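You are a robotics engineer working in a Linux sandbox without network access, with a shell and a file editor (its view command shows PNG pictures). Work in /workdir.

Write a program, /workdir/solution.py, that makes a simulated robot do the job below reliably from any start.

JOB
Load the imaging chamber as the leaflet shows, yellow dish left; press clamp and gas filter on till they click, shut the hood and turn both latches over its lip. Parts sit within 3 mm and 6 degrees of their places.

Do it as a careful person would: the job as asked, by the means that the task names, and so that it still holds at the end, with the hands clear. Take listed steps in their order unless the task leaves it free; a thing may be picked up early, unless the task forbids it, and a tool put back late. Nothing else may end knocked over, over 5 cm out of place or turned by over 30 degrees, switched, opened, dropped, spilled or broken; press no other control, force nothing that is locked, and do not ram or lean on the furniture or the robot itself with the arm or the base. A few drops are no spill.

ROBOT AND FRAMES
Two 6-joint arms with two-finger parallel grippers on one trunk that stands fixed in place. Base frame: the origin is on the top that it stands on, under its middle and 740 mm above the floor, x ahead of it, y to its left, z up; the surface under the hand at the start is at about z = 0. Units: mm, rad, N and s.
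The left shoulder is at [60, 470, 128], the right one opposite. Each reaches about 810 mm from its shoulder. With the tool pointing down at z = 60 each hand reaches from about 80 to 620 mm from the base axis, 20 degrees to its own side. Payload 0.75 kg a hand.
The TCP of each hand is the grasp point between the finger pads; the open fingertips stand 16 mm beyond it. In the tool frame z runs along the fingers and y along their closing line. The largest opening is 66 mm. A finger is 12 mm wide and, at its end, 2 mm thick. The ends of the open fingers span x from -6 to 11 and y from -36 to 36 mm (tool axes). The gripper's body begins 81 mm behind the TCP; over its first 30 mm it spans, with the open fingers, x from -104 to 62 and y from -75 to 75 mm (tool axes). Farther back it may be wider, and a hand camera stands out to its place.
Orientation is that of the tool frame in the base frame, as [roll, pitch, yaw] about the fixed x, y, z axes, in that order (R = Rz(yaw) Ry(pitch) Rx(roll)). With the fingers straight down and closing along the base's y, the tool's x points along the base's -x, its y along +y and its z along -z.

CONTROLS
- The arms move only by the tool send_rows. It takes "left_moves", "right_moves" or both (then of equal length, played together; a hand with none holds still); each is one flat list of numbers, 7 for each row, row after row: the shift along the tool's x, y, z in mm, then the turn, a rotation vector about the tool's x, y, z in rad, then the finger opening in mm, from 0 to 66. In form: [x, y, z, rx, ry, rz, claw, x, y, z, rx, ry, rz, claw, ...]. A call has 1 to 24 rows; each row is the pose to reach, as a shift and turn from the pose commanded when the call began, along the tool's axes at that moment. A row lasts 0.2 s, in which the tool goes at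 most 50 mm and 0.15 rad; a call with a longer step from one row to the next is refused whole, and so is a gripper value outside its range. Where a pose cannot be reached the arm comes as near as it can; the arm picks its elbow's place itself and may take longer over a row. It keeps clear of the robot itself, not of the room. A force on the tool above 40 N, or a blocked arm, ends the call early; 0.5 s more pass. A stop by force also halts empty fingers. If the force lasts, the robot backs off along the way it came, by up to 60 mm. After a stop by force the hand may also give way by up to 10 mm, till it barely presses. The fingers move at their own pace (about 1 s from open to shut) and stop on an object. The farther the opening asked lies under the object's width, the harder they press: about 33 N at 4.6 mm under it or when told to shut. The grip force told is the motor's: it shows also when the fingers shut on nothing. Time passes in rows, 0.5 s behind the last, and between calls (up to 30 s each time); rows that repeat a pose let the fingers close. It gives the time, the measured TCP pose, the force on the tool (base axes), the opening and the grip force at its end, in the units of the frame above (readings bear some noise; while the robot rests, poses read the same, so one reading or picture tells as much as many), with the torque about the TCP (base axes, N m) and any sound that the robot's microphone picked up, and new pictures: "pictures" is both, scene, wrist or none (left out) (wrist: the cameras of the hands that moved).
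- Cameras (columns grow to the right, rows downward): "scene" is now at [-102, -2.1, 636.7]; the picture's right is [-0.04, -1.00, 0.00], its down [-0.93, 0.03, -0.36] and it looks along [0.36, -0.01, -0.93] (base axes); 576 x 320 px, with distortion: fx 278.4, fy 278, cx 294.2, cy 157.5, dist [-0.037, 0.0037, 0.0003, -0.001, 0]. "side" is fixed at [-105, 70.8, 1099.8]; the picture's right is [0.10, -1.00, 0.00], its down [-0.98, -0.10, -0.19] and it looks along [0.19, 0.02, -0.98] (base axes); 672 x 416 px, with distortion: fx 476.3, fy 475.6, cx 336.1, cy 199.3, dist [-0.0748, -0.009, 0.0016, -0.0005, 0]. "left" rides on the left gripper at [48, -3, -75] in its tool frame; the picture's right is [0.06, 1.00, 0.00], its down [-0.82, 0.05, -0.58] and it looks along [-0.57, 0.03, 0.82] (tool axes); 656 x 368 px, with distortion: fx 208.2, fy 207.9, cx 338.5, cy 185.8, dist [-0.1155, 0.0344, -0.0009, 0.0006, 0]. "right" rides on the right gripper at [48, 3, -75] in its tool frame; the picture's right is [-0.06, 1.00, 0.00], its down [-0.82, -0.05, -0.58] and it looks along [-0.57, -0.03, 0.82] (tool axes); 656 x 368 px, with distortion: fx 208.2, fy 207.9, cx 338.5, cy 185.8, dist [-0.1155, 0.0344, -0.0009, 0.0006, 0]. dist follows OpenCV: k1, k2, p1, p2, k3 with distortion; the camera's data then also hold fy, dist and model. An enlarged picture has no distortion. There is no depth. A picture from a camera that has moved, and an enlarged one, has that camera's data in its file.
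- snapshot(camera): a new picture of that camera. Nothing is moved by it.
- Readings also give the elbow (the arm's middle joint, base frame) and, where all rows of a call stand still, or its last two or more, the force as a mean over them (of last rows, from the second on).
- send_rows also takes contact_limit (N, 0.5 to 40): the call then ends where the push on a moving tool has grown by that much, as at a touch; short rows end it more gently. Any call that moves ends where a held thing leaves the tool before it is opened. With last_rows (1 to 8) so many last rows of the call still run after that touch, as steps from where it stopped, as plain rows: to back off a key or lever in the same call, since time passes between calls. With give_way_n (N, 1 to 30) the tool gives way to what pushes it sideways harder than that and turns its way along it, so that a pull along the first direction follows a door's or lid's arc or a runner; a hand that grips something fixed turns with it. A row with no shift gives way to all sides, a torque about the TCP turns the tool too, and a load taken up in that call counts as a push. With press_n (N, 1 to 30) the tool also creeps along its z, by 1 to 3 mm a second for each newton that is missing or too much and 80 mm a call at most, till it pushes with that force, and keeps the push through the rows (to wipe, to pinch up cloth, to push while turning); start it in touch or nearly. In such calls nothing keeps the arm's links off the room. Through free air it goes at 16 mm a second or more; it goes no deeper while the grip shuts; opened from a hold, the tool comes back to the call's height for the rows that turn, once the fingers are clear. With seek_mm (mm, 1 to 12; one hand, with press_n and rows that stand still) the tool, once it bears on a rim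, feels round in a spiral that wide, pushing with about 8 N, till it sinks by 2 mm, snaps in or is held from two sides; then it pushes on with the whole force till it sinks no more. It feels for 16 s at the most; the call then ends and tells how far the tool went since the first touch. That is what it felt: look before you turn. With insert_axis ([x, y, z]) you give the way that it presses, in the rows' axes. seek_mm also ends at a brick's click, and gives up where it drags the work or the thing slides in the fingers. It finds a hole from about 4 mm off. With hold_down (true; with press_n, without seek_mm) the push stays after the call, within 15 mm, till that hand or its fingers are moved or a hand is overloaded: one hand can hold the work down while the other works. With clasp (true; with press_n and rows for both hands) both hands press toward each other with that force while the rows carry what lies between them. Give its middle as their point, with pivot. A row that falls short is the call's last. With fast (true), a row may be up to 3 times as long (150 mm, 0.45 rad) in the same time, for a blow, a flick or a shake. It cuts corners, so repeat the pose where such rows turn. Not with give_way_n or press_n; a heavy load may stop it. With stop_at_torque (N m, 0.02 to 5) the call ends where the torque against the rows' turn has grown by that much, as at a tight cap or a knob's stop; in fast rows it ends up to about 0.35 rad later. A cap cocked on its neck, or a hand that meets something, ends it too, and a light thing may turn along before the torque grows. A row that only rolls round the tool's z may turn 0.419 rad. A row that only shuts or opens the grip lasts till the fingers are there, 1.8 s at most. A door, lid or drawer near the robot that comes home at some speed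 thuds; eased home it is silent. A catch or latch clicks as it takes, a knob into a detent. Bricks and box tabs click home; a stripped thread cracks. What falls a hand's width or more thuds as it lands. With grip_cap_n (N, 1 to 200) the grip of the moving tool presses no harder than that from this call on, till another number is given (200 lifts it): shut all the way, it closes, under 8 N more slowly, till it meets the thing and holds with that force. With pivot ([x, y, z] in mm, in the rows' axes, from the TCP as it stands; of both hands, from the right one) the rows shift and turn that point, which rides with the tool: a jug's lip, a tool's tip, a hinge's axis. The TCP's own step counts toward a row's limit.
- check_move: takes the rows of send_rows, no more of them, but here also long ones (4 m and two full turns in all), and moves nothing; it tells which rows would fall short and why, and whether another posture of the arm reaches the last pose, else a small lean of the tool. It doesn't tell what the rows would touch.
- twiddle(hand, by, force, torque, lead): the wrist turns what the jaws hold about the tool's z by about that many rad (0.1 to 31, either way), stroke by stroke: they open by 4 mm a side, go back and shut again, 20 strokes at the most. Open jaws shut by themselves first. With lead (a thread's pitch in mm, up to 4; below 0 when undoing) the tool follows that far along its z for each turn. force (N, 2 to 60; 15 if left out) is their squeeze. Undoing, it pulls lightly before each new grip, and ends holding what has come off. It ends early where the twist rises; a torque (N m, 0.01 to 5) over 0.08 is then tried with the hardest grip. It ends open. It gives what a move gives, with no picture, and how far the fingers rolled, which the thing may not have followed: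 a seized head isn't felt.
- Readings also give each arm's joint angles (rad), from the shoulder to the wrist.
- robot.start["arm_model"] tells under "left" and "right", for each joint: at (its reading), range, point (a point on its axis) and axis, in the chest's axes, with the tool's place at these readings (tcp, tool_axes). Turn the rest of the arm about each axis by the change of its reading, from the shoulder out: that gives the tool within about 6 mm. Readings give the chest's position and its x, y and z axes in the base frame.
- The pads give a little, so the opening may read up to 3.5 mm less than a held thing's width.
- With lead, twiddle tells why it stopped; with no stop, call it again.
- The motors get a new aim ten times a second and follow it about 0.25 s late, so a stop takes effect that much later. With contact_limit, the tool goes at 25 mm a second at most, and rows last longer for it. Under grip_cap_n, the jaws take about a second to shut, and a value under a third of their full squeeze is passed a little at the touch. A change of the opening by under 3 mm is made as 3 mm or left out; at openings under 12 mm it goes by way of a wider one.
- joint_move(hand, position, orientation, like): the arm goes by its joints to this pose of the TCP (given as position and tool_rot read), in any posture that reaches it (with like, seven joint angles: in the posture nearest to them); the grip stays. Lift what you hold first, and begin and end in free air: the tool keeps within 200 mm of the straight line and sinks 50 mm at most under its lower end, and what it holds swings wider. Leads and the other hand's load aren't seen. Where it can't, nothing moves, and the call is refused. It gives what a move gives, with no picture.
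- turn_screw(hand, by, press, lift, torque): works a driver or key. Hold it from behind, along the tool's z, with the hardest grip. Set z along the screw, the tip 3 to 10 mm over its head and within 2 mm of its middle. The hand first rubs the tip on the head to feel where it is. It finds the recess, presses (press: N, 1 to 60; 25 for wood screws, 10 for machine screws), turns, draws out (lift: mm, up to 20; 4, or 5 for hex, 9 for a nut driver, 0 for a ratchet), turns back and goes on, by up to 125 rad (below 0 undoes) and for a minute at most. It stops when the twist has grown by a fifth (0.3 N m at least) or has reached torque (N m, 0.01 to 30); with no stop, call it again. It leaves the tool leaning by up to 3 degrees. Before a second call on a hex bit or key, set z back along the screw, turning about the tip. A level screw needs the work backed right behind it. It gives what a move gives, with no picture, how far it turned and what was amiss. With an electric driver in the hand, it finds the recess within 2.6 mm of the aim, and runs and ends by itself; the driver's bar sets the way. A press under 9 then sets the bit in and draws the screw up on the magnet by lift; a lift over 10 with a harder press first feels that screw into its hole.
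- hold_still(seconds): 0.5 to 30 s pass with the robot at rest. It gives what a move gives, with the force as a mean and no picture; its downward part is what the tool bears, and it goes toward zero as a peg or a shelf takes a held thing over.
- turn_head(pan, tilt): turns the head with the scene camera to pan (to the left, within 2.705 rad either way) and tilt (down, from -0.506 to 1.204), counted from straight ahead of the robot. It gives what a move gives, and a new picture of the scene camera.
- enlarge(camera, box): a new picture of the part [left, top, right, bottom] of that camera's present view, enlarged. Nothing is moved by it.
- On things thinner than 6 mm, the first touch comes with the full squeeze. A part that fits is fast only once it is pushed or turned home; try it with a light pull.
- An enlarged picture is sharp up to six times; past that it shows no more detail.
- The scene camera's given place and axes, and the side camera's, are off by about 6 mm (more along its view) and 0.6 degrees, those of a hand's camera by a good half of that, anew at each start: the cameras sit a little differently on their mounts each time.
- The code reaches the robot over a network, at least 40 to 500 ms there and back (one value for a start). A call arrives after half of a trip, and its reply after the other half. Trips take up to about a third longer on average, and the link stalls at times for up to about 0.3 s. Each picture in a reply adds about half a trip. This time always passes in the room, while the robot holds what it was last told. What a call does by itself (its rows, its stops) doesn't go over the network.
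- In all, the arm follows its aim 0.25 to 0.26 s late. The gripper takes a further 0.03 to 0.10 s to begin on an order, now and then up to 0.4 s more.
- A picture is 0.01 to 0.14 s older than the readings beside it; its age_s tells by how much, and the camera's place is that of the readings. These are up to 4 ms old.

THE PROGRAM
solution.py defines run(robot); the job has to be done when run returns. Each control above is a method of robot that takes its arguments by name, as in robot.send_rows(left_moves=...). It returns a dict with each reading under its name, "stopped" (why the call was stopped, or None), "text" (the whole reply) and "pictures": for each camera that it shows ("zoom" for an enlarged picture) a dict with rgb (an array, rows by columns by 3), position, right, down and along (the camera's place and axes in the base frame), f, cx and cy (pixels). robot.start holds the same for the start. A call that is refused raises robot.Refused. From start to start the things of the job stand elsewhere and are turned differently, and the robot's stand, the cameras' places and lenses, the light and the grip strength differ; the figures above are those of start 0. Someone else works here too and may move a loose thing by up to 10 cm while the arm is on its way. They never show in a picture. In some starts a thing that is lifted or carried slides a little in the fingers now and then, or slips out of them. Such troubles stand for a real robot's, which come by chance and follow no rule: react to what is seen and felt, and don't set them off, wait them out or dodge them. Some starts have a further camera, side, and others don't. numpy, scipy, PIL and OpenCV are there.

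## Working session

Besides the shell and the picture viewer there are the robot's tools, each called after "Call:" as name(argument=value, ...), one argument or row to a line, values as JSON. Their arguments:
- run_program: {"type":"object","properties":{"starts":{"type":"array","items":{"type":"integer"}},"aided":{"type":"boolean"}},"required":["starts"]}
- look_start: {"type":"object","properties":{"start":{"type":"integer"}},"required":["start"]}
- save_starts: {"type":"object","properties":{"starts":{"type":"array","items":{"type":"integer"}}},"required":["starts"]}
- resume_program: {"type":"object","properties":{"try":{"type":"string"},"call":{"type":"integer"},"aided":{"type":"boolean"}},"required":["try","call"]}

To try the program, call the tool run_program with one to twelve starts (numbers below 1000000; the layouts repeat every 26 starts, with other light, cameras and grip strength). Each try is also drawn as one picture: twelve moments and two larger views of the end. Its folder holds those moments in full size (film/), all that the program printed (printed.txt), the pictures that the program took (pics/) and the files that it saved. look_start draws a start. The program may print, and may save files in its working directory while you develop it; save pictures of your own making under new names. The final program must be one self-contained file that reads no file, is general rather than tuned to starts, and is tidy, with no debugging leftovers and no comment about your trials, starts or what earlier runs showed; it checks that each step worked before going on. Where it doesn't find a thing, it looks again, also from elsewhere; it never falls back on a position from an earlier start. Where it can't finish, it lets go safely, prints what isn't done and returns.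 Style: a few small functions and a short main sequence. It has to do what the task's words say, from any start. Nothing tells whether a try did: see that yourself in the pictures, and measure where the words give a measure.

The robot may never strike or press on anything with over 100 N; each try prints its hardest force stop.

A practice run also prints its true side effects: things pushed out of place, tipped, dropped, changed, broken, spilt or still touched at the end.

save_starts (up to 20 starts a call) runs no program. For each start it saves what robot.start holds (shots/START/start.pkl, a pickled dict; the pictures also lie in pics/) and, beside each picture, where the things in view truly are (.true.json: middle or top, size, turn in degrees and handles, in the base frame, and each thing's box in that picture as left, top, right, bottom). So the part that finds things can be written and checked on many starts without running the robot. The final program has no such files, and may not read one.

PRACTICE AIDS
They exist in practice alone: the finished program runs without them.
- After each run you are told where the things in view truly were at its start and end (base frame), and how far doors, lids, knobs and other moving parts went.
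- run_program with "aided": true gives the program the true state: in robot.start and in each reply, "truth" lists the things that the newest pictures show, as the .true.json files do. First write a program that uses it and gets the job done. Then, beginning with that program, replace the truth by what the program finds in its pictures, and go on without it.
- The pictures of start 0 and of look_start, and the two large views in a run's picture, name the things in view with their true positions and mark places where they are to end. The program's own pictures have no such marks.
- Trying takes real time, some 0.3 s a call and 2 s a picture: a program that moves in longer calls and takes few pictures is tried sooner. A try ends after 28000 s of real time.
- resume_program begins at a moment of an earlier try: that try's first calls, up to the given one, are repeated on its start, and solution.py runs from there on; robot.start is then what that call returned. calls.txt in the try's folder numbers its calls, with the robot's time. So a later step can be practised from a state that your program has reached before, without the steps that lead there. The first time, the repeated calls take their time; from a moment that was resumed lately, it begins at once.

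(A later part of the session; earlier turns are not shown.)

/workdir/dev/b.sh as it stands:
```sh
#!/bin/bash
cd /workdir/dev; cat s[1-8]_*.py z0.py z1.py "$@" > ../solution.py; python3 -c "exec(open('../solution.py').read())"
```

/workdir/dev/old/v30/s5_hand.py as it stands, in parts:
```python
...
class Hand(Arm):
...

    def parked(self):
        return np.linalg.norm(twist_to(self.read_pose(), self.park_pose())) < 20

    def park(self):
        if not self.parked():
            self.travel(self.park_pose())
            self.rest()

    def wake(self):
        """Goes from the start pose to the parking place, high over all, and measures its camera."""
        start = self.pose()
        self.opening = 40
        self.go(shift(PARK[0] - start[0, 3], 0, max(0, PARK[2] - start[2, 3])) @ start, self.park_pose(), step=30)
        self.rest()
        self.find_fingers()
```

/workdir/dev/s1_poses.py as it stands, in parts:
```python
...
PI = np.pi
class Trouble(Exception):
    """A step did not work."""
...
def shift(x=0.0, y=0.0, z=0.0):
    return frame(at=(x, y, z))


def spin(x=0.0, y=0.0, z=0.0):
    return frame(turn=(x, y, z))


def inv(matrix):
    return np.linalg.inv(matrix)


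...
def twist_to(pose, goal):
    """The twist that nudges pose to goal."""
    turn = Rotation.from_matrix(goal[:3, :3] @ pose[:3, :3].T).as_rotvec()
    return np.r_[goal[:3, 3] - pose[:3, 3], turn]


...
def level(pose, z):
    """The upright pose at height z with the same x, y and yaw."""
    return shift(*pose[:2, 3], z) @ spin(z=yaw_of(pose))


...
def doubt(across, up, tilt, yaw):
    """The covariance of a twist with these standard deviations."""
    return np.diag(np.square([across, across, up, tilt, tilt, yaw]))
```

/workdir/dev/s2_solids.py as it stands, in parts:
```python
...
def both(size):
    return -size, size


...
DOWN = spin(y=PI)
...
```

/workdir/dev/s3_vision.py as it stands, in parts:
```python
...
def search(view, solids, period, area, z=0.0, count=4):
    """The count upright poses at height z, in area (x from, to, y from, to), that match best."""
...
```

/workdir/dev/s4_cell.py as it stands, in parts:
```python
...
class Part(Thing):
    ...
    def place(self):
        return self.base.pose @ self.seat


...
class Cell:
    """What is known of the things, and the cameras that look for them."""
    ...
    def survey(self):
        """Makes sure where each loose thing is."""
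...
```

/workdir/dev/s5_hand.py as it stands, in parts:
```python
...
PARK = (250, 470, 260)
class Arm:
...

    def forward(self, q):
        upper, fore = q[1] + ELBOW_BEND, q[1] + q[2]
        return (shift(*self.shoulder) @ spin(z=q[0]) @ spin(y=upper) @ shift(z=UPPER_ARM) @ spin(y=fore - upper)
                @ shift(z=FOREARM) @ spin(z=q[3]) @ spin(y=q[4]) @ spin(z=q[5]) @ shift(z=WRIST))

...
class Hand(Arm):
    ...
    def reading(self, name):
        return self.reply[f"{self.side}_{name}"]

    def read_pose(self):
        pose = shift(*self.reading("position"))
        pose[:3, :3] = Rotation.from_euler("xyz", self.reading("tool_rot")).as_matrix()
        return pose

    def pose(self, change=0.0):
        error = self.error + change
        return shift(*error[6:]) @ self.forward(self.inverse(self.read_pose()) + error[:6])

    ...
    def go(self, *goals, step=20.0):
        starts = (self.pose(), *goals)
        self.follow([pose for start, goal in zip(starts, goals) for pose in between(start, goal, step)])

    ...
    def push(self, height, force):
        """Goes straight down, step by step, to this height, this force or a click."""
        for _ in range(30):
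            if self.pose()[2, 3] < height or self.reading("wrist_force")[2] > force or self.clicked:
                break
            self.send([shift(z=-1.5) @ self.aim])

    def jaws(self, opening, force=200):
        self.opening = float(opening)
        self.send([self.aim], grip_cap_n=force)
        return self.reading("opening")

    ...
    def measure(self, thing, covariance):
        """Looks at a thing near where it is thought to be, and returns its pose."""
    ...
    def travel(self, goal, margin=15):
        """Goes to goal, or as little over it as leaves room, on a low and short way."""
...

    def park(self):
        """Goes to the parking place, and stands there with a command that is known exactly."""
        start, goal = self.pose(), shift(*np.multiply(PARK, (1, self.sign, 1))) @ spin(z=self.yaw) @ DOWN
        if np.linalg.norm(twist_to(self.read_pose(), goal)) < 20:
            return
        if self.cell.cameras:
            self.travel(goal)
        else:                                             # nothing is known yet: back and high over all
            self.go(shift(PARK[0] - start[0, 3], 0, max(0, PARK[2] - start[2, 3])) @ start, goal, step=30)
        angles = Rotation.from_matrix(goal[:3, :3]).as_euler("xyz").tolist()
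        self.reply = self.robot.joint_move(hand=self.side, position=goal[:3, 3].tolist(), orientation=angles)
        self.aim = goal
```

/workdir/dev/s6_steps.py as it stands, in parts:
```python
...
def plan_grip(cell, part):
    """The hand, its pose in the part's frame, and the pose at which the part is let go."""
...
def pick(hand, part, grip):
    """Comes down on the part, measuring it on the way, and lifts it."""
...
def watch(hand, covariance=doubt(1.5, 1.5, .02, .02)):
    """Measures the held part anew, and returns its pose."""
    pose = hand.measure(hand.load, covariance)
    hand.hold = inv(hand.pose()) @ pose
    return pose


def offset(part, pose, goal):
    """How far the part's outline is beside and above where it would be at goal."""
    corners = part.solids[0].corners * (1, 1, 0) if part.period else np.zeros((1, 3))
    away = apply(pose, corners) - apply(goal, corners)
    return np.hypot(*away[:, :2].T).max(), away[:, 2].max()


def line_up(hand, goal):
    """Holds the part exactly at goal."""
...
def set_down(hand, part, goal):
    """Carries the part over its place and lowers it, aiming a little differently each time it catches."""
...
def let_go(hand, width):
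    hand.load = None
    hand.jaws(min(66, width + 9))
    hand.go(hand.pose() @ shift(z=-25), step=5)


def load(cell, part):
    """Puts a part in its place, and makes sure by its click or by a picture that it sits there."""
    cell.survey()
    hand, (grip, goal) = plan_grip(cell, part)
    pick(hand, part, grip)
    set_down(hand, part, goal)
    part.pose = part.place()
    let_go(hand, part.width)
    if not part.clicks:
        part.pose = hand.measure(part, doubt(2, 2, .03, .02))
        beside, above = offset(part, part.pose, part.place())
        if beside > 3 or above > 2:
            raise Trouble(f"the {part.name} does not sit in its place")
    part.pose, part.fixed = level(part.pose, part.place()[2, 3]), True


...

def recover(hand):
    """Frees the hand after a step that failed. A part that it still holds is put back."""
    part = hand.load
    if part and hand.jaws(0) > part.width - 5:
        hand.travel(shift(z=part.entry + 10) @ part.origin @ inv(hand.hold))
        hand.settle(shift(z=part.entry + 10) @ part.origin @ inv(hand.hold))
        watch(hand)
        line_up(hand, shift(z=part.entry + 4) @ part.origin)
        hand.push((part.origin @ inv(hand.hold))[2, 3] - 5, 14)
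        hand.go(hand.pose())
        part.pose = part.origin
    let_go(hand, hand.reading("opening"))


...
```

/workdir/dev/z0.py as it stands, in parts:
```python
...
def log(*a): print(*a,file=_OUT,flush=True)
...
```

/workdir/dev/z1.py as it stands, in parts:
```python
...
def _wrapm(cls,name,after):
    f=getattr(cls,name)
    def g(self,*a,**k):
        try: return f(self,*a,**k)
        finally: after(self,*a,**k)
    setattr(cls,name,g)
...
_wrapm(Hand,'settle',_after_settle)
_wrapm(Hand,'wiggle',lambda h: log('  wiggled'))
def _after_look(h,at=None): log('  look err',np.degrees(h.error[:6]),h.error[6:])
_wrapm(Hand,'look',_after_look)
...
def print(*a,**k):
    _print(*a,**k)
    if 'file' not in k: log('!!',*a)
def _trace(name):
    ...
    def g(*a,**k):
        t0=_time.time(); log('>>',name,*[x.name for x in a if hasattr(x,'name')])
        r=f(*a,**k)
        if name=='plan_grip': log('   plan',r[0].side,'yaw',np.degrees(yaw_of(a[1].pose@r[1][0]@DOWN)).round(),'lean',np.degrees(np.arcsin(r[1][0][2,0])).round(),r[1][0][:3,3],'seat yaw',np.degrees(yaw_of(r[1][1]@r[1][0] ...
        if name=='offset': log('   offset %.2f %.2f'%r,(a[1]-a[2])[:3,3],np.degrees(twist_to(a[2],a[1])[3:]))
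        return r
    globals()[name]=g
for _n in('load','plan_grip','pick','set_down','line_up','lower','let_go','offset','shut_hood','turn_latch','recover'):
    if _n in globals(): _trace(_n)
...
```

```bash
cd /workdir/dev; python3 - <<'EOF'
s=open('s6_steps.py').read()
a=s.index('def recover(')
s=s[:a]+'''def put_back(hand, part):
    hand.go(shift(z=20) @ hand.pose())
    hand.travel(shift(z=part.entry + 15) @ part.origin @ inv(hand.hold))
    with suppress(Trouble):
        watch(hand)
        line_up(hand, shift(z=part.entry + 4) @ part.origin)
    hand.go(shift(z=3) @ part.origin @ inv(hand.hold), step=2)
    hand.push((part.origin @ inv(hand.hold))[2, 3] - 5, 14)
    hand.go(hand.pose())
    part.pose = part.origin


def clear_hands(cell):
    """Puts back a part that is still held, lets go and parks."""
    for hand in cell.hands:
        if hand.load and hand.jaws(0) > hand.load.width - 5:
            put_back(hand, hand.load)
        if not hand.parked():
            with suppress(Trouble):
                let_go(hand, hand.reading("opening"))
            hand.park()


def attempt(cell, step, *details):
    """Tries a step a few times, each time with the hands clear at first, and tells whether it worked."""
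    for _ in range(5):
        try:
            clear_hands(cell)
            step(cell, *details)
            return True
        except (Trouble, cell.robot.Refused) as trouble:
            print(trouble)
    return False


def run(robot):
    cell = Cell(robot)
    steps = [("find the chamber", Cell.set_up),
             *((f"load the {part.name}", load, part) for part in cell.parts),
             ("shut the hood", shut_hood),
             *((f"turn the {latch.name}", turn_latch, latch, by) for latch, by in zip(cell.latches, both(PI / 2)))]
    while steps and attempt(cell, *steps[0][1:]):
        steps.pop(0)
    if not attempt(cell, clear_hands):
        steps.append(("clear the hands", clear_hands))
    print("Not done: " + ", ".join(name for name, *_ in steps) if steps else "The chamber is loaded, shut and latched.")
'''
s=s.replace('''    cell.survey()
    hand, (grip, goal) = plan_grip(cell, part)
    pick(hand, part, grip)
    set_down(hand, part, goal)
    part.pose = part.place()
    let_go(hand, part.width)
    if not part.clicks:
        part.pose = hand.measure(part, doubt(2, 2, .03, .02))
        beside, above = offset(part, part.pose, part.place())
        if beside > 3 or above > 2:
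            raise Trouble(f"the {part.name} does not sit in its place")
    part.pose, part.fixed = level(part.pose, part.place()[2, 3]), True
''','''    if part.fixed:
        return
    cell.survey()
    hand, (grip, goal) = plan_grip(cell, part)
    pick(hand, part, grip)
    set_down(hand, part, goal)
    part.pose, part.fixed = part.place(), part.clicks
    let_go(hand, part.width)
    if not part.fixed:
        part.pose = hand.measure(part, doubt(2, 2, .03, .02))
        beside, above = offset(part, part.pose, part.place())
        if beside > 3 or above > 2:
            raise Trouble(f"the {part.name} does not sit in its place")
        part.pose, part.fixed = level(part.pose, part.place()[2, 3]), True
''')
open('s6_steps.py','w').write(s)
s=open('s5_hand.py').read()
a=s.index('    def park(self):')
s=s[:a]+'''    def parked(self):
        return np.linalg.norm(twist_to(self.read_pose(), self.home)) < 20

    def park(self):
        """Goes to the parking place, and stands there with a command that is known exactly."""
        start = self.pose()
        if self.parked():
            return
        if self.cell.cameras:
            self.travel(self.home)
        else:                                             # nothing is known yet: back, and high over all
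            self.go(shift(PARK[0] - start[0, 3], 0, max(0, PARK[2] - start[2, 3])) @ start, self.home, step=30)
        angles = Rotation.from_matrix(self.home[:3, :3]).as_euler("xyz").tolist()
        self.reply = self.robot.joint_move(hand=self.side, position=self.home[:3, 3].tolist(), orientation=angles)
        self.aim = self.home

'''
s=s.replace('''chamber

    def forward''','''chamber
        self.home = shift(PARK[0], PARK[1] * self.sign, PARK[2]) @ spin(z=self.yaw) @ DOWN

    def forward''')
open('s5_hand.py','w').write(s)
s=open('z1.py').read()
s=s.replace("_wrapm(Hand,'wiggle',lambda h: log('  wiggled'))\n","").replace("'recover')","'put_back','hood_angle')")
s=s.replace("        if name=='offset'","        if name=='hood_angle': log('   hood at %.1f'%np.degrees(r))\n        if name=='offset'")
open('z1.py','w').write(s)
EOF
./b.sh
```

```text
(no output)
```

Call:
run_program(
  starts=[10,11,12,26,29,30],
  aided=true,
)

```text
start 10: the program ran to its end; ended at 851 s after 473 calls; force stops 0; side effects: none; picture: runs/031_start10/film.png
truly, at the start (base frame, mm): wick trough middle [304.0, 240.0, 10.0], turned -83.0 degrees; dish carrier middle [212.0, 256.0, 17.0], turned -82.0 degrees; imaging dish middle [62.0, -135.0, 7.0], turned -58.0 degrees; dish cover middle [177.0, -154.0, 5.0], turned -103.0 degrees; imaging dish middle [91.0, -213.0, 7.0], turned -108.0 degrees; dish cover middle [114.0, -298.0, 5.0], turned -62.0 degrees; dish clamp middle [89.0, 213.0, 8.0], turned -105.0 degrees; gas filter middle [302.0, -259.0, 24.0], turned -90.0 degrees; chamber hood middle [316.0, 20.0, 85.0], turned to 105.0 degrees (shut 0.0, open 105.0); leaflet middle [443.0, 404.0, 133.0], turned -89.0 degrees; filter peg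 middle [302.0, -259.0, 7.0], turned -90.0 degrees; right hood latch middle [137.0, -36.0, 38.0], turned to 0.0 degrees (shut 90.0, open 0.0); left hood latch middle [137.0, 76.0, 38.0], turned to 0.0 degrees (shut 90.0, open 0.0)
truly, at the end (base frame, mm): wick trough middle [247.0, 20.0, 26.0], turned -90.0 degrees; dish carrier middle [195.0, 19.0, 33.0], turned -90.0 degrees; imaging dish middle [195.0, 53.0, 26.0], turned -57.0 degrees; dish cover middle [195.0, 53.0, 31.0], turned -104.0 degrees; imaging dish middle [196.0, -15.0, 26.0], turned -107.0 degrees; dish cover middle [195.0, -15.0, 31.0], turned -63.0 degrees; dish clamp middle [195.0, 19.0, 45.0], turned -90.0 degrees; gas filter middle [215.0, -90.0, 42.0], turned -90.0 degrees; leaflet middle [443.0, 404.0, 133.0], turned -89.0 degrees; filter peg middle [301.0, -259.0, 7.0], turned -90.0 degrees
truly, parts that move: chamber hood turns from 0 (shut) to 105 (open) degrees: 105 at the start, 0 to 105 on the way, -0 at the end; right hood latch turns from 90 (shut) to 0 (open) degrees: 0 at the start, 0 to 90 on the way, 90 at the end; left hood latch turns from 90 (shut) to 0 (open) degrees: 0 at the start, 0 to 90 on the way, 90 at the end
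The chamber is loaded, shut and latched.

start 11: the program ran to its end; ended at 226 s after 157 calls; force stops 5, the hardest at 47 N; side effects: none; picture: runs/031_start11/film.png
truly, at the start (base frame, mm): wick trough middle [414.0, 108.0, 10.0], turned -83.0 degrees; dish carrier middle [205.0, 227.0, 17.0], turned -81.0 degrees; imaging dish middle [110.0, -260.0, 7.0], turned -69.0 degrees; dish cover middle [249.0, -188.0, 5.0], turned -95.0 degrees; imaging dish middle [118.0, -179.0, 7.0], turned -98.0 degrees; dish cover middle [329.0, -277.0, 5.0], turned -89.0 degrees; dish clamp middle [8.0, 235.0, 8.0], turned -100.0 degrees; gas filter middle [341.0, -181.0, 24.0], turned -58.0 degrees; chamber hood middle [316.0, 20.0, 85.0], turned to 105.0 degrees (shut 0.0, open 105.0); filter peg middle [341.0, -181.0, 7.0], turned -58.0 degrees; right hood latch middle [137.0, -36.0, 38.0], turned to 0.0 degrees (shut 90.0, open 0.0); left hood latch middle [137.0, 76.0, 38.0], turned to 0.0 degrees (shut 90.0, open 0.0); leaflet middle [435.0, 407.0, 133.0], turned -90.0 degrees
truly, at the end (base frame, mm): wick trough middle [414.0, 108.0, 10.0], turned -83.0 degrees; dish carrier middle [205.0, 227.0, 17.0], turned -81.0 degrees; imaging dish middle [110.0, -260.0, 7.0], turned -69.0 degrees; dish cover middle [249.0, -188.0, 5.0], turned -95.0 degrees; imaging dish middle [118.0, -179.0, 7.0], turned -98.0 degrees; dish cover middle [329.0, -277.0, 5.0], turned -89.0 degrees; dish clamp middle [8.0, 235.0, 8.0], turned -100.0 degrees; gas filter middle [341.0, -181.0, 24.0], turned -58.0 degrees; leaflet middle [435.0, 407.0, 133.0], turned -90.0 degrees; filter peg middle [341.0, -181.0, 7.0], turned -58.0 degrees
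truly, parts that move: chamber hood turns from 0 (shut) to 105 (open) degrees: 105 at the start, 105 to 105 on the way, 105 at the end; right hood latch turns from 90 (shut) to 0 (open) degrees: 0 at the start, 0 to 0 on the way, 0 at the end; left hood latch turns from 90 (shut) to 0 (open) degrees: 0 at the start, 0 to 0 on the way, 0 at the end
the left hand was stopped: stopped in row 3 (left hand): the force on the tool passed its limit at 46 N (the readings are from after the stop); the commanded pose is now the measured one
the left hand was stopped: stopped in row 3 (left hand): the force on the tool passed its limit at 44 N (the readings are from after the stop); the commanded pose is now the measured one
the left hand was stopped: stopped in row 3 (left hand): the force on the tool passed its limit at 45 N (the readings are from after the stop); the commanded pose is now the measured one
the left hand was stopped: stopped in row 3 (left hand): the force on the tool passed its limit at 47 N (the readings are from after the stop); the commanded pose is now the measured one
the left hand was stopped: stopped in row 6 (left hand): the force on the tool passed its limit at 41 N (the readings are from after the stop); the commanded pose is now the measured one
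Not done: load the trough, load the carrier, load the yellow dish, load the red dish, load the cover of the yellow dish, load the cover of the red dish, load the clamp, load the gas filter, shut the hood, turn the left latch, turn the right latch

start 12: the program ran to its end; ended at 791 s after 461 calls; force stops 0; side effects: none; picture: runs/031_start12/film.png
truly, at the start (base frame, mm): wick trough middle [327.0, 219.0, 10.0], turned -92.0 degrees; dish carrier middle [192.0, 222.0, 17.0], turned -81.0 degrees; imaging dish middle [150.0, -290.0, 7.0], turned -91.0 degrees; dish cover middle [70.0, -71.0, 5.0], turned -71.0 degrees; imaging dish middle [48.0, -184.0, 7.0], turned -87.0 degrees; dish cover middle [229.0, -291.0, 5.0], turned -109.0 degrees; dish clamp middle [65.0, 202.0, 8.0], turned -73.0 degrees; gas filter middle [358.0, -155.0, 24.0], turned -88.0 degrees; chamber hood middle [316.0, 20.0, 85.0], turned to 105.0 degrees (shut 0.0, open 105.0); filter peg middle [358.0, -155.0, 7.0], turned -88.0 degrees; left hood latch middle [137.0, 76.0, 38.0], turned to 0.0 degrees (shut 90.0, open 0.0); right hood latch middle [137.0, -36.0, 38.0], turned to 0.0 degrees (shut 90.0, open 0.0); leaflet middle [464.0, 382.0, 133.0], turned -93.0 degrees
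truly, at the end (base frame, mm): wick trough middle [247.0, 20.0, 26.0], turned -90.0 degrees; dish carrier middle [195.0, 20.0, 33.0], turned -90.0 degrees; imaging dish middle [195.0, 54.0, 26.0], turned -90.0 degrees; dish cover middle [195.0, 53.0, 31.0], turned -102.0 degrees; imaging dish middle [195.0, -14.0, 26.0], turned -87.0 degrees; dish cover middle [195.0, -14.0, 31.0], turned -110.0 degrees; dish clamp middle [195.0, 20.0, 45.0], turned -90.0 degrees; gas filter middle [215.0, -90.0, 42.0], turned -72.0 degrees; leaflet middle [464.0, 382.0, 133.0], turned -93.0 degrees; filter peg middle [357.0, -156.0, 7.0], turned -88.0 degrees
truly, parts that move: chamber hood turns from 0 (shut) to 105 (open) degrees: 105 at the start, -0 to 105 on the way, -0 at the end; left hood latch turns from 90 (shut) to 0 (open) degrees: 0 at the start, 0 to 90 on the way, 90 at the end; right hood latch turns from 90 (shut) to 0 (open) degrees: 0 at the start, 0 to 90 on the way, 90 at the end
The chamber is loaded, shut and latched.

start 26: the program ran to its end; ended at 845 s after 473 calls; force stops 0; side effects: none; picture: runs/031_start26/film.png
truly, at the start (base frame, mm): wick trough middle [270.0, 264.0, 10.0], turned -84.0 degrees; dish carrier middle [160.0, 316.0, 17.0], turned -97.0 degrees; imaging dish middle [65.0, -191.0, 7.0], turned -87.0 degrees; dish cover middle [148.0, -149.0, 5.0], turned -57.0 degrees; imaging dish middle [51.0, -98.0, 7.0], turned -87.0 degrees; dish cover middle [208.0, -230.0, 5.0], turned -61.0 degrees; dish clamp middle [10.0, 288.0, 8.0], turned -57.0 degrees; gas filter middle [260.0, -126.0, 24.0], turned -76.0 degrees; leaflet middle [423.0, 340.0, 133.0], turned -88.0 degrees; chamber hood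 middle [266.0, 70.0, 85.0], turned to 105.0 degrees (shut 0.0, open 105.0); left hood latch middle [87.0, 126.0, 38.0], turned to 0.0 degrees (shut 90.0, open 0.0); filter peg middle [260.0, -126.0, 7.0], turned -76.0 degrees
truly, at the end (base frame, mm): wick trough middle [197.0, 70.0, 26.0], turned -90.0 degrees; dish carrier middle [145.0, 69.0, 33.0], turned -90.0 degrees; imaging dish middle [145.0, 103.0, 26.0], turned -86.0 degrees; dish cover middle [145.0, 104.0, 31.0], turned -71.0 degrees; imaging dish middle [146.0, 36.0, 26.0], turned -88.0 degrees; dish cover middle [145.0, 35.0, 31.0], turned -61.0 degrees; dish clamp middle [145.0, 69.0, 45.0], turned -90.0 degrees; gas filter middle [165.0, -40.0, 42.0], turned -105.0 degrees; leaflet middle [423.0, 340.0, 133.0], turned -88.0 degrees; filter peg middle [259.0, -127.0, 7.0], turned -76.0 degrees; left hood latch middle [88.0, 125.0, 38.0], turned to 90.0 degrees (shut 90.0, open 0.0)
truly, parts that move: chamber hood turns from 0 (shut) to 105 (open) degrees: 105 at the start, -0 to 105 on the way, -0 at the end; left hood latch turns from 90 (shut) to 0 (open) degrees: 0 at the start, 0 to 90 on the way, 90 at the end; right hood latch turns from 90 (shut) to 0 (open) degrees: 0 at the start, 0 to 90 on the way, 90 at the end
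The chamber is loaded, shut and latched.

start 29: the program ran to its end; ended at 669 s after 452 calls; force stops 0; side effects: none; picture: runs/031_start29/film.png
truly, at the start (base frame, mm): wick trough middle [265.0, 300.0, 10.0], turned -97.0 degrees; dish carrier middle [182.0, 221.0, 17.0], turned -89.0 degrees; imaging dish middle [36.0, -205.0, 7.0], turned -103.0 degrees; dish cover middle [188.0, -159.0, 5.0], turned -62.0 degrees; imaging dish middle [144.0, -238.0, 7.0], turned -88.0 degrees; dish cover middle [241.0, -289.0, 5.0], turned -81.0 degrees; dish clamp middle [15.0, 191.0, 8.0], turned -75.0 degrees; gas filter middle [340.0, -243.0, 24.0], turned -113.0 degrees; chamber hood middle [316.0, 20.0, 85.0], turned to 105.0 degrees (shut 0.0, open 105.0); leaflet middle [455.0, 329.0, 133.0], turned -98.0 degrees; filter peg middle [340.0, -243.0, 7.0], turned -113.0 degrees; right hood latch middle [137.0, -36.0, 38.0], turned to 0.0 degrees (shut 90.0, open 0.0); left hood latch middle [137.0, 76.0, 38.0], turned to 0.0 degrees (shut 90.0, open 0.0)
truly, at the end (base frame, mm): wick trough middle [247.0, 20.0, 26.0], turned -90.0 degrees; dish carrier middle [197.0, 19.0, 33.0], turned -90.0 degrees; imaging dish middle [197.0, 53.0, 26.0], turned -103.0 degrees; dish cover middle [197.0, 53.0, 31.0], turned -63.0 degrees; imaging dish middle [196.0, -15.0, 26.0], turned -118.0 degrees; dish cover middle [196.0, -15.0, 31.0], turned -82.0 degrees; dish clamp middle [197.0, 19.0, 45.0], turned -90.0 degrees; gas filter middle [215.0, -90.0, 42.0], turned -114.0 degrees; leaflet middle [455.0, 329.0, 133.0], turned -98.0 degrees; filter peg middle [341.0, -243.0, 7.0], turned -113.0 degrees
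truly, parts that move: chamber hood turns from 0 (shut) to 105 (open) degrees: 105 at the start, -0 to 105 on the way, -0 at the end; right hood latch turns from 90 (shut) to 0 (open) degrees: 0 at the start, 0 to 90 on the way, 90 at the end; left hood latch turns from 90 (shut) to 0 (open) degrees: 0 at the start, 0 to 90 on the way, 90 at the end
The chamber is loaded, shut and latched.

start 30: the program ran to its end; ended at 729 s after 463 calls; force stops 0; side effects: none; picture: runs/031_start30/film.png
truly, at the start (base frame, mm): wick trough middle [240.0, 294.0, 10.0], turned -81.0 degrees; dish carrier middle [141.0, 305.0, 17.0], turned -81.0 degrees; imaging dish middle [36.0, -251.0, 7.0], turned -88.0 degrees; dish cover middle [136.0, -123.0, 5.0], turned -83.0 degrees; imaging dish middle [53.0, -165.0, 7.0], turned -64.0 degrees; dish cover middle [232.0, -248.0, 5.0], turned -62.0 degrees; dish clamp middle [16.0, 290.0, 8.0], turned -94.0 degrees; gas filter middle [297.0, -145.0, 24.0], turned -105.0 degrees; chamber hood middle [266.0, 70.0, 85.0], turned to 105.0 degrees (shut 0.0, open 105.0); leaflet middle [394.0, 403.0, 133.0], turned -91.0 degrees; filter peg middle [297.0, -145.0, 7.0], turned -105.0 degrees; right hood latch middle [87.0, 14.0, 38.0], turned to 0.0 degrees (shut 90.0, open 0.0); left hood latch middle [87.0, 126.0, 38.0], turned to 0.0 degrees (shut 90.0, open 0.0)
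truly, at the end (base frame, mm): wick trough middle [197.0, 70.0, 26.0], turned -90.0 degrees; dish carrier middle [145.0, 70.0, 33.0], turned -90.0 degrees; imaging dish middle [145.0, 104.0, 26.0], turned -87.0 degrees; dish cover middle [145.0, 104.0, 31.0], turned -98.0 degrees; imaging dish middle [145.0, 35.0, 26.0], turned -64.0 degrees; dish cover middle [145.0, 34.0, 31.0], turned -62.0 degrees; dish clamp middle [145.0, 70.0, 45.0], turned -90.0 degrees; gas filter middle [165.0, -40.0, 42.0], turned -105.0 degrees; leaflet middle [394.0, 403.0, 133.0], turned -91.0 degrees; filter peg middle [297.0, -146.0, 7.0], turned -105.0 degrees; left hood latch middle [88.0, 125.0, 38.0], turned to 90.0 degrees (shut 90.0, open 0.0)
truly, parts that move: chamber hood turns from 0 (shut) to 105 (open) degrees: 105 at the start, -0 to 105 on the way, -0 at the end; right hood latch turns from 90 (shut) to 0 (open) degrees: 0 at the start, 0 to 90 on the way, 90 at the end; left hood latch turns from 90 (shut) to 0 (open) degrees: 0 at the start, 0 to 90 on the way, 90 at the end
The chamber is loaded, shut and latched.
```

```bash
cd /workdir; python3 dev/stats.py runs/031_*; sed -n 1,75p runs/031_start11/log.txt | cut -c1-200
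```

```text
031_start10 Fmax 29@clamp mark 0.31#50 othe 0.65#2 LEAF 0.98#6 TROU 0.58#29 CARR 0.70#61 DISH 0.47#66 COVE 0.66#151 CLAM 0.71#177 FILT 0.58#184 HOOD 0.06#205 LATC 0.12#228
    seated 0.9/0.4 0.2/0.4 0.7/0.2 0.4/-0.0 0.7/-0.5 0.4/-0.7 | relower {} | ['!! The chamber is loaded, shut and latched.@turn_latch right latch']
031_start11 Fmax 39@trough mark 0.14#24 othe 0.66#2 LEAF 0.93#40 TROU 0.00#10 CARR 0.89#42 DISH 0.48#43 COVE 0.89#17 CLAM 0.95#33 FILT 0.78#34
    seated  | relower {} | ['!! the left hand was stopped: stopped in row 3 (left hand): the force @trough', '!! the left hand was stopped: stopped in row 3 (left hand): the force @trough', '!! the left hand was stopped: stopped in row 3 (left hand): the force @trough', '!! the left hand was stopped: stopped in row 3 (left hand): the force @trough', '!! the left hand was stopped: stopped in row 6 (left hand): the force @trough', '!! Not done: load the trough, load the carrier, load the yellow dish, @trough']
031_start12 Fmax 25@clamp mark 0.55#21 othe 0.67#2 LEAF 0.97#6 TROU 0.83#20 CARR 0.87#49 DISH 0.51#37 COVE 0.62#149 CLAM 0.75#173 FILT 0.63#188 HOOD 0.00#199 LATC 0.71#214
    seated 0.2/0.1 0.1/0.7 0.4/0.2 0.5/0.2 0.5/-0.5 0.6/-0.3 | relower {} | ['!! The chamber is loaded, shut and latched.@turn_latch right latch']
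031_start26 Fmax 29@clamp mark 0.00#23 othe 0.65#2 LEAF 0.94#6 TROU 0.76#20 CARR 0.75#61 DISH 0.56#10 COVE 0.62#130 CLAM 0.78#177 FILT 0.62#184 HOOD 0.05#201 LATC 0.45#216
    seated 0.5/0.1 0.7/-0.0 0.6/0.1 0.5/0.1 0.5/-0.5 0.4/-0.6 | relower {} | ['!! The chamber is loaded, shut and latched.@turn_latch right latch']
031_start29 Fmax 24@clamp mark 0.56#102 othe 0.66#2 LEAF 0.91#6 TROU 0.68#31 CARR 0.69#60 DISH 0.47#37 COVE 0.65#150 CLAM 0.75#174 FILT 0.51#183 HOOD 0.11#201 LATC 0.76#216
    seated 1.0/0.1 0.3/-0.4 0.3/-0.1 0.8/-0.0 0.1/-0.4 1.2/-0.6 | relower {} | ['!! The chamber is loaded, shut and latched.@turn_latch right latch']
031_start30 Fmax 26@clamp mark 0.02#187 othe 0.62#2 LEAF 0.96#61 TROU 0.78#27 CARR 0.81#52 DISH 0.46#37 COVE 0.45#125 CLAM 0.74#171 FILT 0.63#188 HOOD 0.12#199 LATC 0.67#214
    seated 0.6/0.3 0.3/0.1 0.6/0.1 0.5/-0.0 1.0/-0.4 1.1/-0.5 | relower {} | ['!! The chamber is loaded, shut and latched.@turn_latch right latch']
>> let_go
left t=1 rows 1 at [341.5  88.7 241.7] F [-0.5  2.1 -1.3] open 66.0 
left t=3 rows 7 at [341.4  88.7 265.5] F [-13.7  17.5 -12.7] open 66.0 
left t=7 rows 19 at [247.1 470.9 258.3] F [ 7.7 -0.1  6. ] open 66.0 
>> let_go
right t=9 rows 1 at [ 318.  -153.1  221.4] F [1.2 0.8 0.7] open 66.0 
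right t=11 rows 6 at [ 318.2 -152.3  244.5] F [-9.4 -9.7 -7.9] open 66.0 
right t=15 rows 18 at [ 247.2 -471.   258.5] F [5.7 1.4 5.5] open 66.0 
    fit 0 marks q=0.96 n=514 d=[-1.2  0.7  3.1] [ 0.5 -0.2 -0.5]
    fit 1 marks q=0.91 n=524 d=[ 1.  -9.2 -0.2] [-0.1 -0.1  0.4]
left t=21 rows 1 at [248.9 470.4 256.5] F [-4.5 -0.1 -3.2] open 40.0 
left t=22 rows 1 at [248.9 470.4 256.5] F [-3.5 -0.1 -3. ] open 40.0 
    fit 2 other q=0.66 n=198 d=[ 5.4 -0.2  0.1] [ 0.2 -0.  -0. ]
left t=23 rows 1 at [248.7 470.5 256.5] F [-2.8 -0.3 -2.3] open 40.0 
    fit 3 marks q=0.73 n=406 d=[-17.6 -14.6   9.9] [-1.1 -1.3 -2.6]
  look err [ 1.5  0.9  0.1  1.1  0.3 -1. ] [2.6 3.2 1.3]
right t=25 rows 1 at [ 248.7 -469.9  257. ] F [-1.5 -0.6 -2.8] open 40.0 
right t=26 rows 1 at [ 248.7 -469.9  257.1] F [-0.5  1.1 -2. ] open 40.0 
    fit 4 other q=0.67 n=198 d=[ 1.  -0.8  1.7] [-0.1  0.1 -0.1]
right t=27 rows 1 at [ 248.7 -469.9  257.1] F [-1.8  0.7 -1.6] open 40.0 
    fit 5 marks q=0.80 n=424 d=[  4.2 -20.8 -27.6] [-3.7 -0.  -0. ]
  look err [-0.8 -0.3  0.4  3.7 -0.1 -0.3] [-2.2 -6.6 -2.4]
>> load trough
    fit 6 LEAFLET q=0.96 n=73 d=[1.3 4.4 0.7] [ 0.5  0.1 -0.4]
    fit 7 TROUGH q=0.13 n=266 d=[-1.5  4.3  0. ] [ 0.  -0.   0.2]
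    fit 8 TROUGH q=0.08 n=266 d=[-0.8 -0.1 -0. ] [ 0.  -0.   0.2]
    fit 9 TROUGH q=0.21 n=247 d=[ 0.2 -5.2 -0.1] [-0.  -0.   0.2]
    fit 10 TROUGH q=0.00 n=266 d=[ 0.8 -0.   0. ] [-0.   0.  -0.3]
    fit 11 TROUGH q=0.29 n=266 d=[-0.6 -4.4  0.1] [ 0.  -0.   0.2]
    fit 12 TROUGH q=0.78 n=266 d=[-0.1 -0.6 -0.4] [0.  0.1 0.6]
    fit 13 CARRIER q=0.99 n=253 d=[-0.  -1.  -0.1] [-0.  -0.1  0.2]
    fit 14 DISH q=0.81 n=100 d=[-1.3  1.4 -0.3] [0. 0. 0.]
    fit 15 DISH q=0.83 n=100 d=[-1.8  1.4 -0.3] [0. 0. 0.]
    fit 16 DISH q=0.81 n=100 d=[-1.3  1.4 -0.3] [0. 0. 0.]
    fit 17 COVER q=0.89 n=102 d=[-1.7  0.9 -0.4] [0.1 0.1 0. ]
    fit 18 COVER q=0.92 n=102 d=[-1.   1.5 -0.3] [ 0.1  0.1 -0. ]
    fit 19 CLAMP q=0.96 n=220 d=[0.4 0.3 0.2] [ 0.1 -0.1  1.8]
    fit 20 FILTER q=0.98 n=48 d=[0.9 0.2 0. ] [-0. -0. -0.]
>> plan_grip trough
   plan left yaw -83.0 lean -0.0 [27.6  0.  28. ] seat yaw -90.0 0.5s
>> pick trough
left t=59 rows 1 at [252.4 482.3 254.8] F [-1.  -0.2 -0.5] open 40.0 
left t=60 rows 1 at [252.4 482.3 254.8] F [-1.5 -0.3 -0.3] open 40.0 
    fit 21 marks q=0.71 n=404 d=[ 0.1 -0.4  0.2] [-0.1  0.  -0. ]
  look err [ 1.4  0.9  0.1  1.2  0.3 -1. ] [1.9 3.3 1.7]
left t=66 rows 26 at [414.8  86.2  86.7] F [-13.7  15.9  -3.1] open 40.0 
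left t=67 rows 1 at [414.9  86.1  86.8] F [-12.5  14.3  -3. ] open 40.0 
    fit 22 marks q=0.62 n=53 d=[ 8.7  8.7 -5.5] [ 0.5  0.4 -0.2]
  look err [-0.1  0.5 -0.3  1.1  0.5 -2.7] [2.3 6.2 2.3]
    fit 23 TROUGH q=0.87 n=226 d=[ 2.7  0.5 -2.1] [-0.1  0.1  0.1]
>> offset trough
   offset 2.89 -2.12 [ 2.7  0.5 -2.1] [0.  0.  0.1]
left t=71 rows 12 at [414.5  79.2  59.9] F [ 5.7 -6.8 23. ] open 40.0 
left t=73 rows 7 at [414.4  79.7  59.9] F [ 3.7 -6.9 26.5] open 40.0 
left t=75 rows 7 at [415.   79.5  59.6] F [-3.3  3.  26. ] open 40.0 
left t=77 rows 7 at [415.4  80.2  59.8] F [ 5.3 -9.  32.1] open 40.0 
left t=79 rows 6 at [415.7  80.6  59.8] F [ 4.1 -7.9 35.7] open 40.0 
  settled miss [ 3.3  3.7 -6. ] [ 0.6 -0.   0.6] sag [ 17.8  21.6  11.6  28.4 -15.6 -30. ]
left t=80 rows 1 at [415.7  80.6  59.8] F [ 3.5 -6.9 34.7] open 40.0 
    fit 24 marks q=0.14 n=24 d=[-1.1  0.7 -2.1] [0.  0.1 0.1]
  look err [-0.1  0.5 -0.3  1.1  0.5 -2.7] [2.3 6.2 2.3]
    fit 25 TROUGH q=0.92 n=213 d=[ 0.1  0.4 -0.6] [-0.  0. -0.]
>> offset trough
   offset 3.09 -2.77 [ 2.8  0.9 -2.8] [0.  0.  0.1]
left t=81 rows 10 at [416.5  79.8  60.9] F [ 2.  -2.7  1.9] open 40.0 stopped in row 3 (left hand): the force on the tool passed its limit at 46 N (the readings are from after the stop); the commanded
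  settled miss [  2.7   4.9 -32.7] [1.2 0.5 0.5] sag [0. 0. 0. 0. 0. 0.]
!! the left hand was stopped: stopped in row 3 (left hand): the force on the tool passed its limit at 46 N (the readings are from after the stop); the commanded pose is now the measured one
>> let_go
left t=82 rows 1 at [416.2  79.8  60.9] F [-5.   4.5  0.1] open 49.0  stops so far: 1, the hardest at 46 N
left t=84 rows 7 at [414.9  81.5  79.9] F [ 0.8 -0.3 -7.3] open 49.0  stops so far: 1, the hardest at 46 N
left t=91 rows 27 at [247.9 468.6 260.4] F [ 0.8 -1.5 -8.4] open 49.0  stops so far: 1, the hardest at 46 N
>> load trough
    fit 26 LEAFLET q=0.96 n=69 d=[ 0.2 -0.3  0.1] [ 0.2  0.  -0. ]
    fit 27 TROUGH q=0.90 n=94 d=[-0.6 -0.1 -0.1] [-0.  0.  0.]
    fit 28 CARRIER q=0.90 n=253 d=[-0.8 -0.6  0. ] [ 0.  -0.1 -0. ]
```

View /workdir/runs/031_start11/film.png

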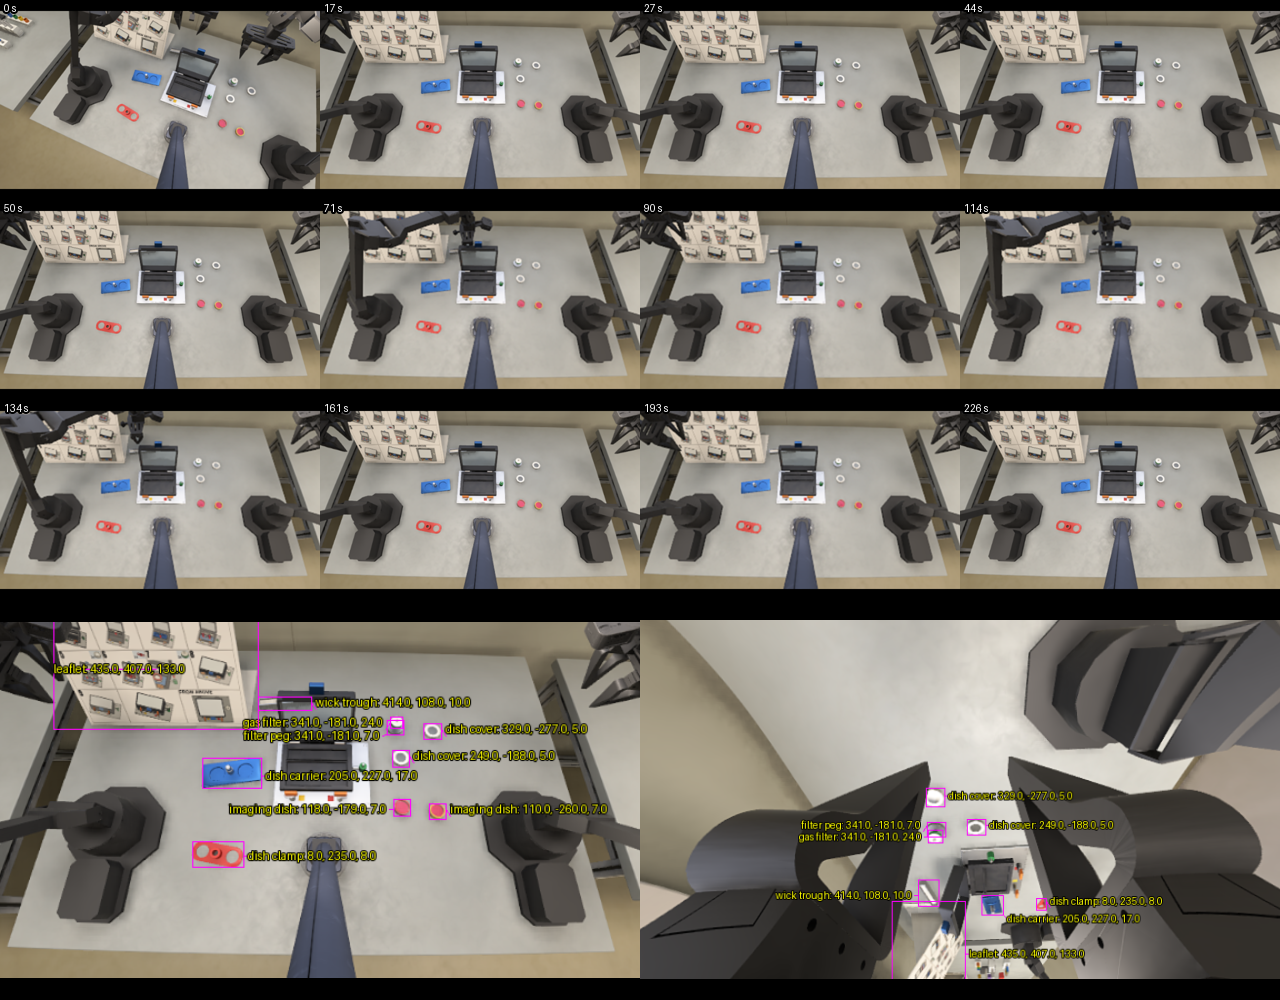

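```bash
cd /workdir; ls runs/031_start11/film runs/031_start11/pics | head -60; grep -n 'plan \|stopped' runs/031_start11/log.txt | cut -c1-120; python3 - <<'EOF'
import cv2,glob,numpy as np
fs=sorted(glob.glob('runs/031_start11/film/*'))
ims=[cv2.resize(cv2.imread(fs[i])[0:190,170:390],None,fx=3.5,fy=3.5,interpolation=cv2.INTER_CUBIC) for i in (5,7)]
print(cv2.imread(fs[5]).shape)
cv2.imwrite('pics/m.png',np.hstack([(255*(i/255)**.6).astype('uint8') for i in ims]))
EOF
```

```text
runs/031_start11/film:
00_0s.png
01_17s.png
02_27s.png
03_44s.png
04_50s.png
05_71s.png
06_90s.png
07_114s.png
08_134s.png
09_161s.png
10_193s.png
11_226s.png

runs/031_start11/pics:
000_left.json
000_left.png
000_right.json
000_right.png
000_scene.json
000_scene.png
000_side.json
000_side.png
011_scene.json
011_scene.png
012_scene.json
012_scene.png
013_zoom.json
013_zoom.png
014_side.json
014_side.png
015_zoom.json
015_zoom.png
017_left.json
017_left.png
018_left.json
018_left.png
021_right.json
021_right.png
022_right.json
022_right.png
023_scene.json
023_scene.png
024_zoom.json
024_zoom.png
025_scene.json
025_scene.png
026_zoom.json
026_zoom.png
027_zoom.json
027_zoom.png
028_scene.json
028_scene.png
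029_zoom.json
029_zoom.png
030_zoom.json
030_zoom.png
031_zoom.json
031_zoom.png
032_zoom.json
40:   plan left yaw -83.0 lean -0.0 [27.6  0.  28. ] seat yaw -90.0 0.5s
65:left t=81 rows 10 at [416.5  79.8  60.9] F [ 2.  -2.7  1.9] open 40.0 stopped in row 3 (left hand): the force on the 
67:!! the left hand was stopped: stopped in row 3 (left hand): the force on the tool passed its limit at 46 N (the readi
83:   plan left yaw -83.0 lean -0.0 [27.6  0.  28. ] seat yaw -90.0 0.5s
108:left t=115 rows 10 at [417.   85.2  54.7] F [-2.3  3.1 -1.5] open 40.0 stopped in row 3 (left hand): the force on th
110:!! the left hand was stopped: stopped in row 3 (left hand): the force on the tool passed its limit at 44 N (the read
126:   plan left yaw -84.0 lean -0.0 [27.6  0.  28. ] seat yaw -90.0 0.5s
151:left t=150 rows 10 at [417.8  86.9  54.8] F [-7.4  7.8 -2.2] open 40.0 stopped in row 3 (left hand): the force on th
153:!! the left hand was stopped: stopped in row 3 (left hand): the force on the tool passed its limit at 45 N (the read
169:   plan left yaw -83.0 lean -0.0 [27.6  0.  28. ] seat yaw -90.0 0.4s
194:left t=185 rows 10 at [417.3  85.2  54.1] F [ 4.2 -3.2  0.5] open 40.0 stopped in row 3 (left hand): the force on th
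196:!! the left hand was stopped: stopped in row 3 (left hand): the force on the tool passed its limit at 47 N (the read
212:   plan left yaw -83.0 lean -0.0 [ 2.6  0.  28. ] seat yaw -90.0 0.5s
229:left t=216 rows 6 at [415.2 112.3  55.7] F [ 5.4 -5.4  3.3] open 40.0 stopped in row 6 (left hand): the force on the
231:!! the left hand was stopped: stopped in row 6 (left hand): the force on the tool passed its limit at 41 N (the read
(400, 640, 3)
```

View /workdir/pics/m.png

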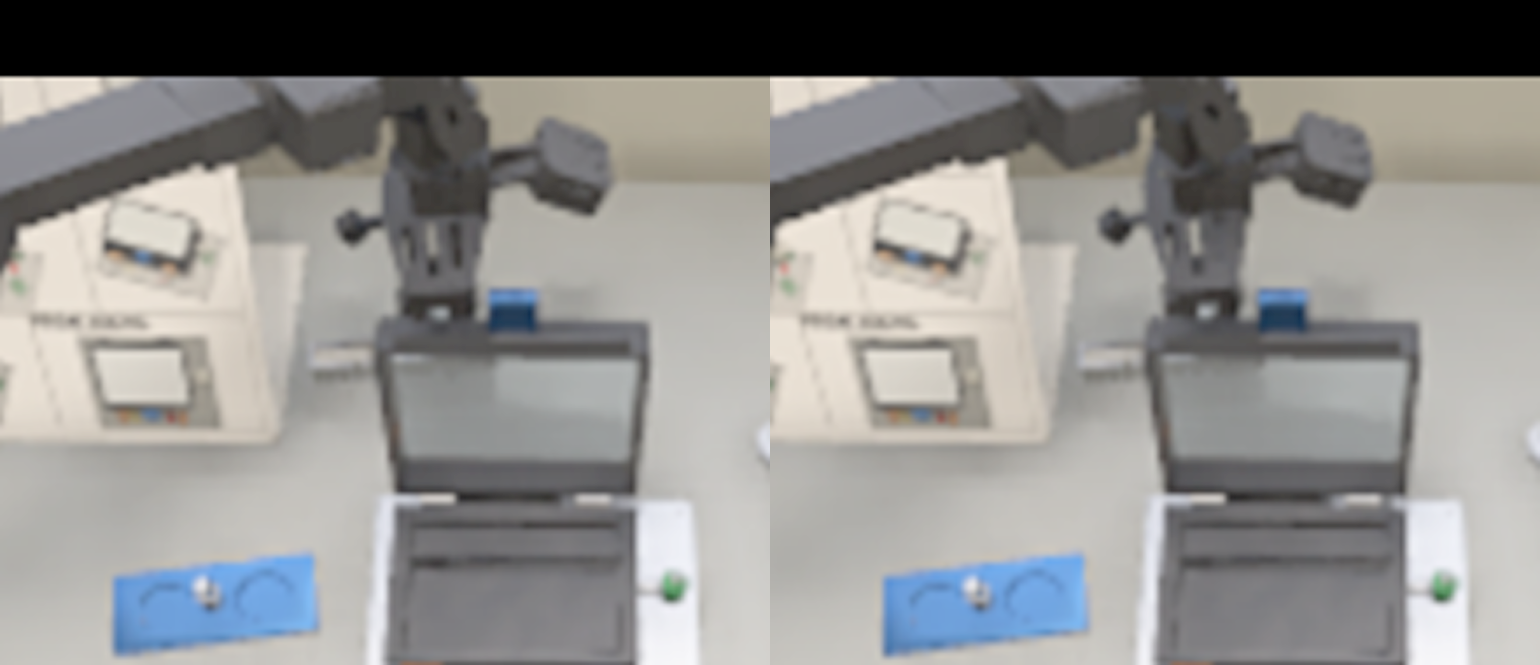

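```bash
cd /workdir; grep -B3 -A6 'fit 228' runs/031_start10/log.txt | cut -c1-130; grep -h 'LATCH' runs/031_*/log.txt | cut -c1-90; grep -h 'hood at' runs/031_*/log.txt | tr -d '\n'; python3 - <<'EOF'
import glob,re,numpy as np
F=[]
for f in glob.glob('runs/03[01]_*/log.txt')+glob.glob('runs/027_*/log.txt'):
    if 'start11' in f: continue
    T=open(f).read().split('\n')
    for i,l in enumerate(T):
        if 'settled' in l:
            m=re.search(r'F \[\s*([-\d.]+)\s+([-\d.]+)\s+([-\d.]+)',T[i-1])
            if m: F.append(float(m[3]))
print(); print(len(F),np.percentile(F,[0,5,50,95,99,100]))
EOF
```

```text
    fit 226 marks q=0.60 n=118 d=[-1.1 -1.2  0.4] [-0.2 -0.   0.1]
  look err [ 0.4  0.6 -0.2 -3.   1.9 -4.2] [ 2.5  0.1 -0.6]
    fit 227 LATCH q=0.46 n=32 d=[ 0.1 -0.1 -0. ] [-0.   0.   0.2]
    fit 228 LATCH q=0.12 n=32 d=[-0.5 -0.4  0.3] [-0.5 -0.1  0.3]
>> let_go
right t=841 rows 1 at [131.9 -36.8  80.6] F [ 0.7  8.7 -3.4] open 23.9 
right t=843 rows 6 at [129.9 -36.6 103.6] F [ 0.3  1.6 -7.4] open 23.9 
right t=850 rows 26 at [ 249.1 -470.4  260.9] F [-4.6  1.7 -6.7] open 23.9 
!! The chamber is loaded, shut and latched.
    fit 216 LATCH q=0.91 n=32 d=[ 0.2 -0.  -0. ] [0.  0.  0.6]
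    fit 220 LATCH q=0.45 n=32 d=[0.  0.1 0. ] [-0.   0.   0.1]
    fit 221 LATCH q=0.46 n=32 d=[0.  0.7 0.1] [ 0.4 -0.  -1. ]
    fit 223 LATCH q=0.91 n=32 d=[0.4 0.  0.1] [-0.   0.1 -0.8]
    fit 227 LATCH q=0.46 n=32 d=[ 0.1 -0.1 -0. ] [-0.   0.   0.2]
    fit 228 LATCH q=0.12 n=32 d=[-0.5 -0.4  0.3] [-0.5 -0.1  0.3]
    fit 210 LATCH q=0.80 n=32 d=[-0.1  0.1  0. ] [-0.   0.  -0.3]
    fit 214 LATCH q=0.71 n=28 d=[-0.1  0.1  0.1] [-0.  -0.   1.1]
    fit 216 LATCH q=0.90 n=32 d=[-0.1  0.   0. ] [-0.   0.  -0.1]
    fit 220 LATCH q=0.80 n=32 d=[ 0.2 -0.1  0.2] [0.  0.  0.5]
    fit 212 LATCH q=0.90 n=32 d=[-0.1  0.1  0. ] [-0.   0.   0.4]
    fit 216 LATCH q=0.45 n=32 d=[ 0.1 -0.1  0. ] [0.  0.  0.3]
    fit 217 LATCH q=0.46 n=32 d=[0.1 0.  0.2] [ 0.   0.  -0.1]
    fit 219 LATCH q=0.89 n=32 d=[-0.1 -0.1  0. ] [ 0.   0.  -0.7]
    fit 223 LATCH q=0.76 n=32 d=[ 0.2 -0.2  0.1] [-0.  0. -1.]
    fit 212 LATCH q=0.90 n=32 d=[-0.   0.2 -0. ] [-0.   0.   0.4]
    fit 216 LATCH q=0.76 n=28 d=[-0.   0.2  0. ] [-0.1 -0.   1.6]
    fit 218 LATCH q=0.91 n=32 d=[0. 0. 0.] [0.  0.  0.1]
    fit 222 LATCH q=0.86 n=32 d=[ 0.3 -0.1  0.2] [-0.   0.1 -0.9]
    fit 210 LATCH q=0.80 n=32 d=[-0.2  0.1 -0. ] [-0.  -0.   0.1]
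    fit 214 LATCH q=0.67 n=30 d=[ 0. -0.  0.] [ 0.  0. -1.]
    fit 216 LATCH q=0.89 n=32 d=[-0.1 -0.1  0. ] [ 0.   0.  -0.8]
    fit 220 LATCH q=0.79 n=32 d=[ 0.2 -0.2  0.1] [-0.   0.1 -1.3]
   hood at 105.0   hood at 0.6   hood at 105.0   hood at 0.3   hood at 105.0   hood at 0.3   hood at 105.0   hood at 0.4   hood at 105.0   hood at 0.3
607 [-2.1  1.7  4.4  5.9  6.5  7. ]
```

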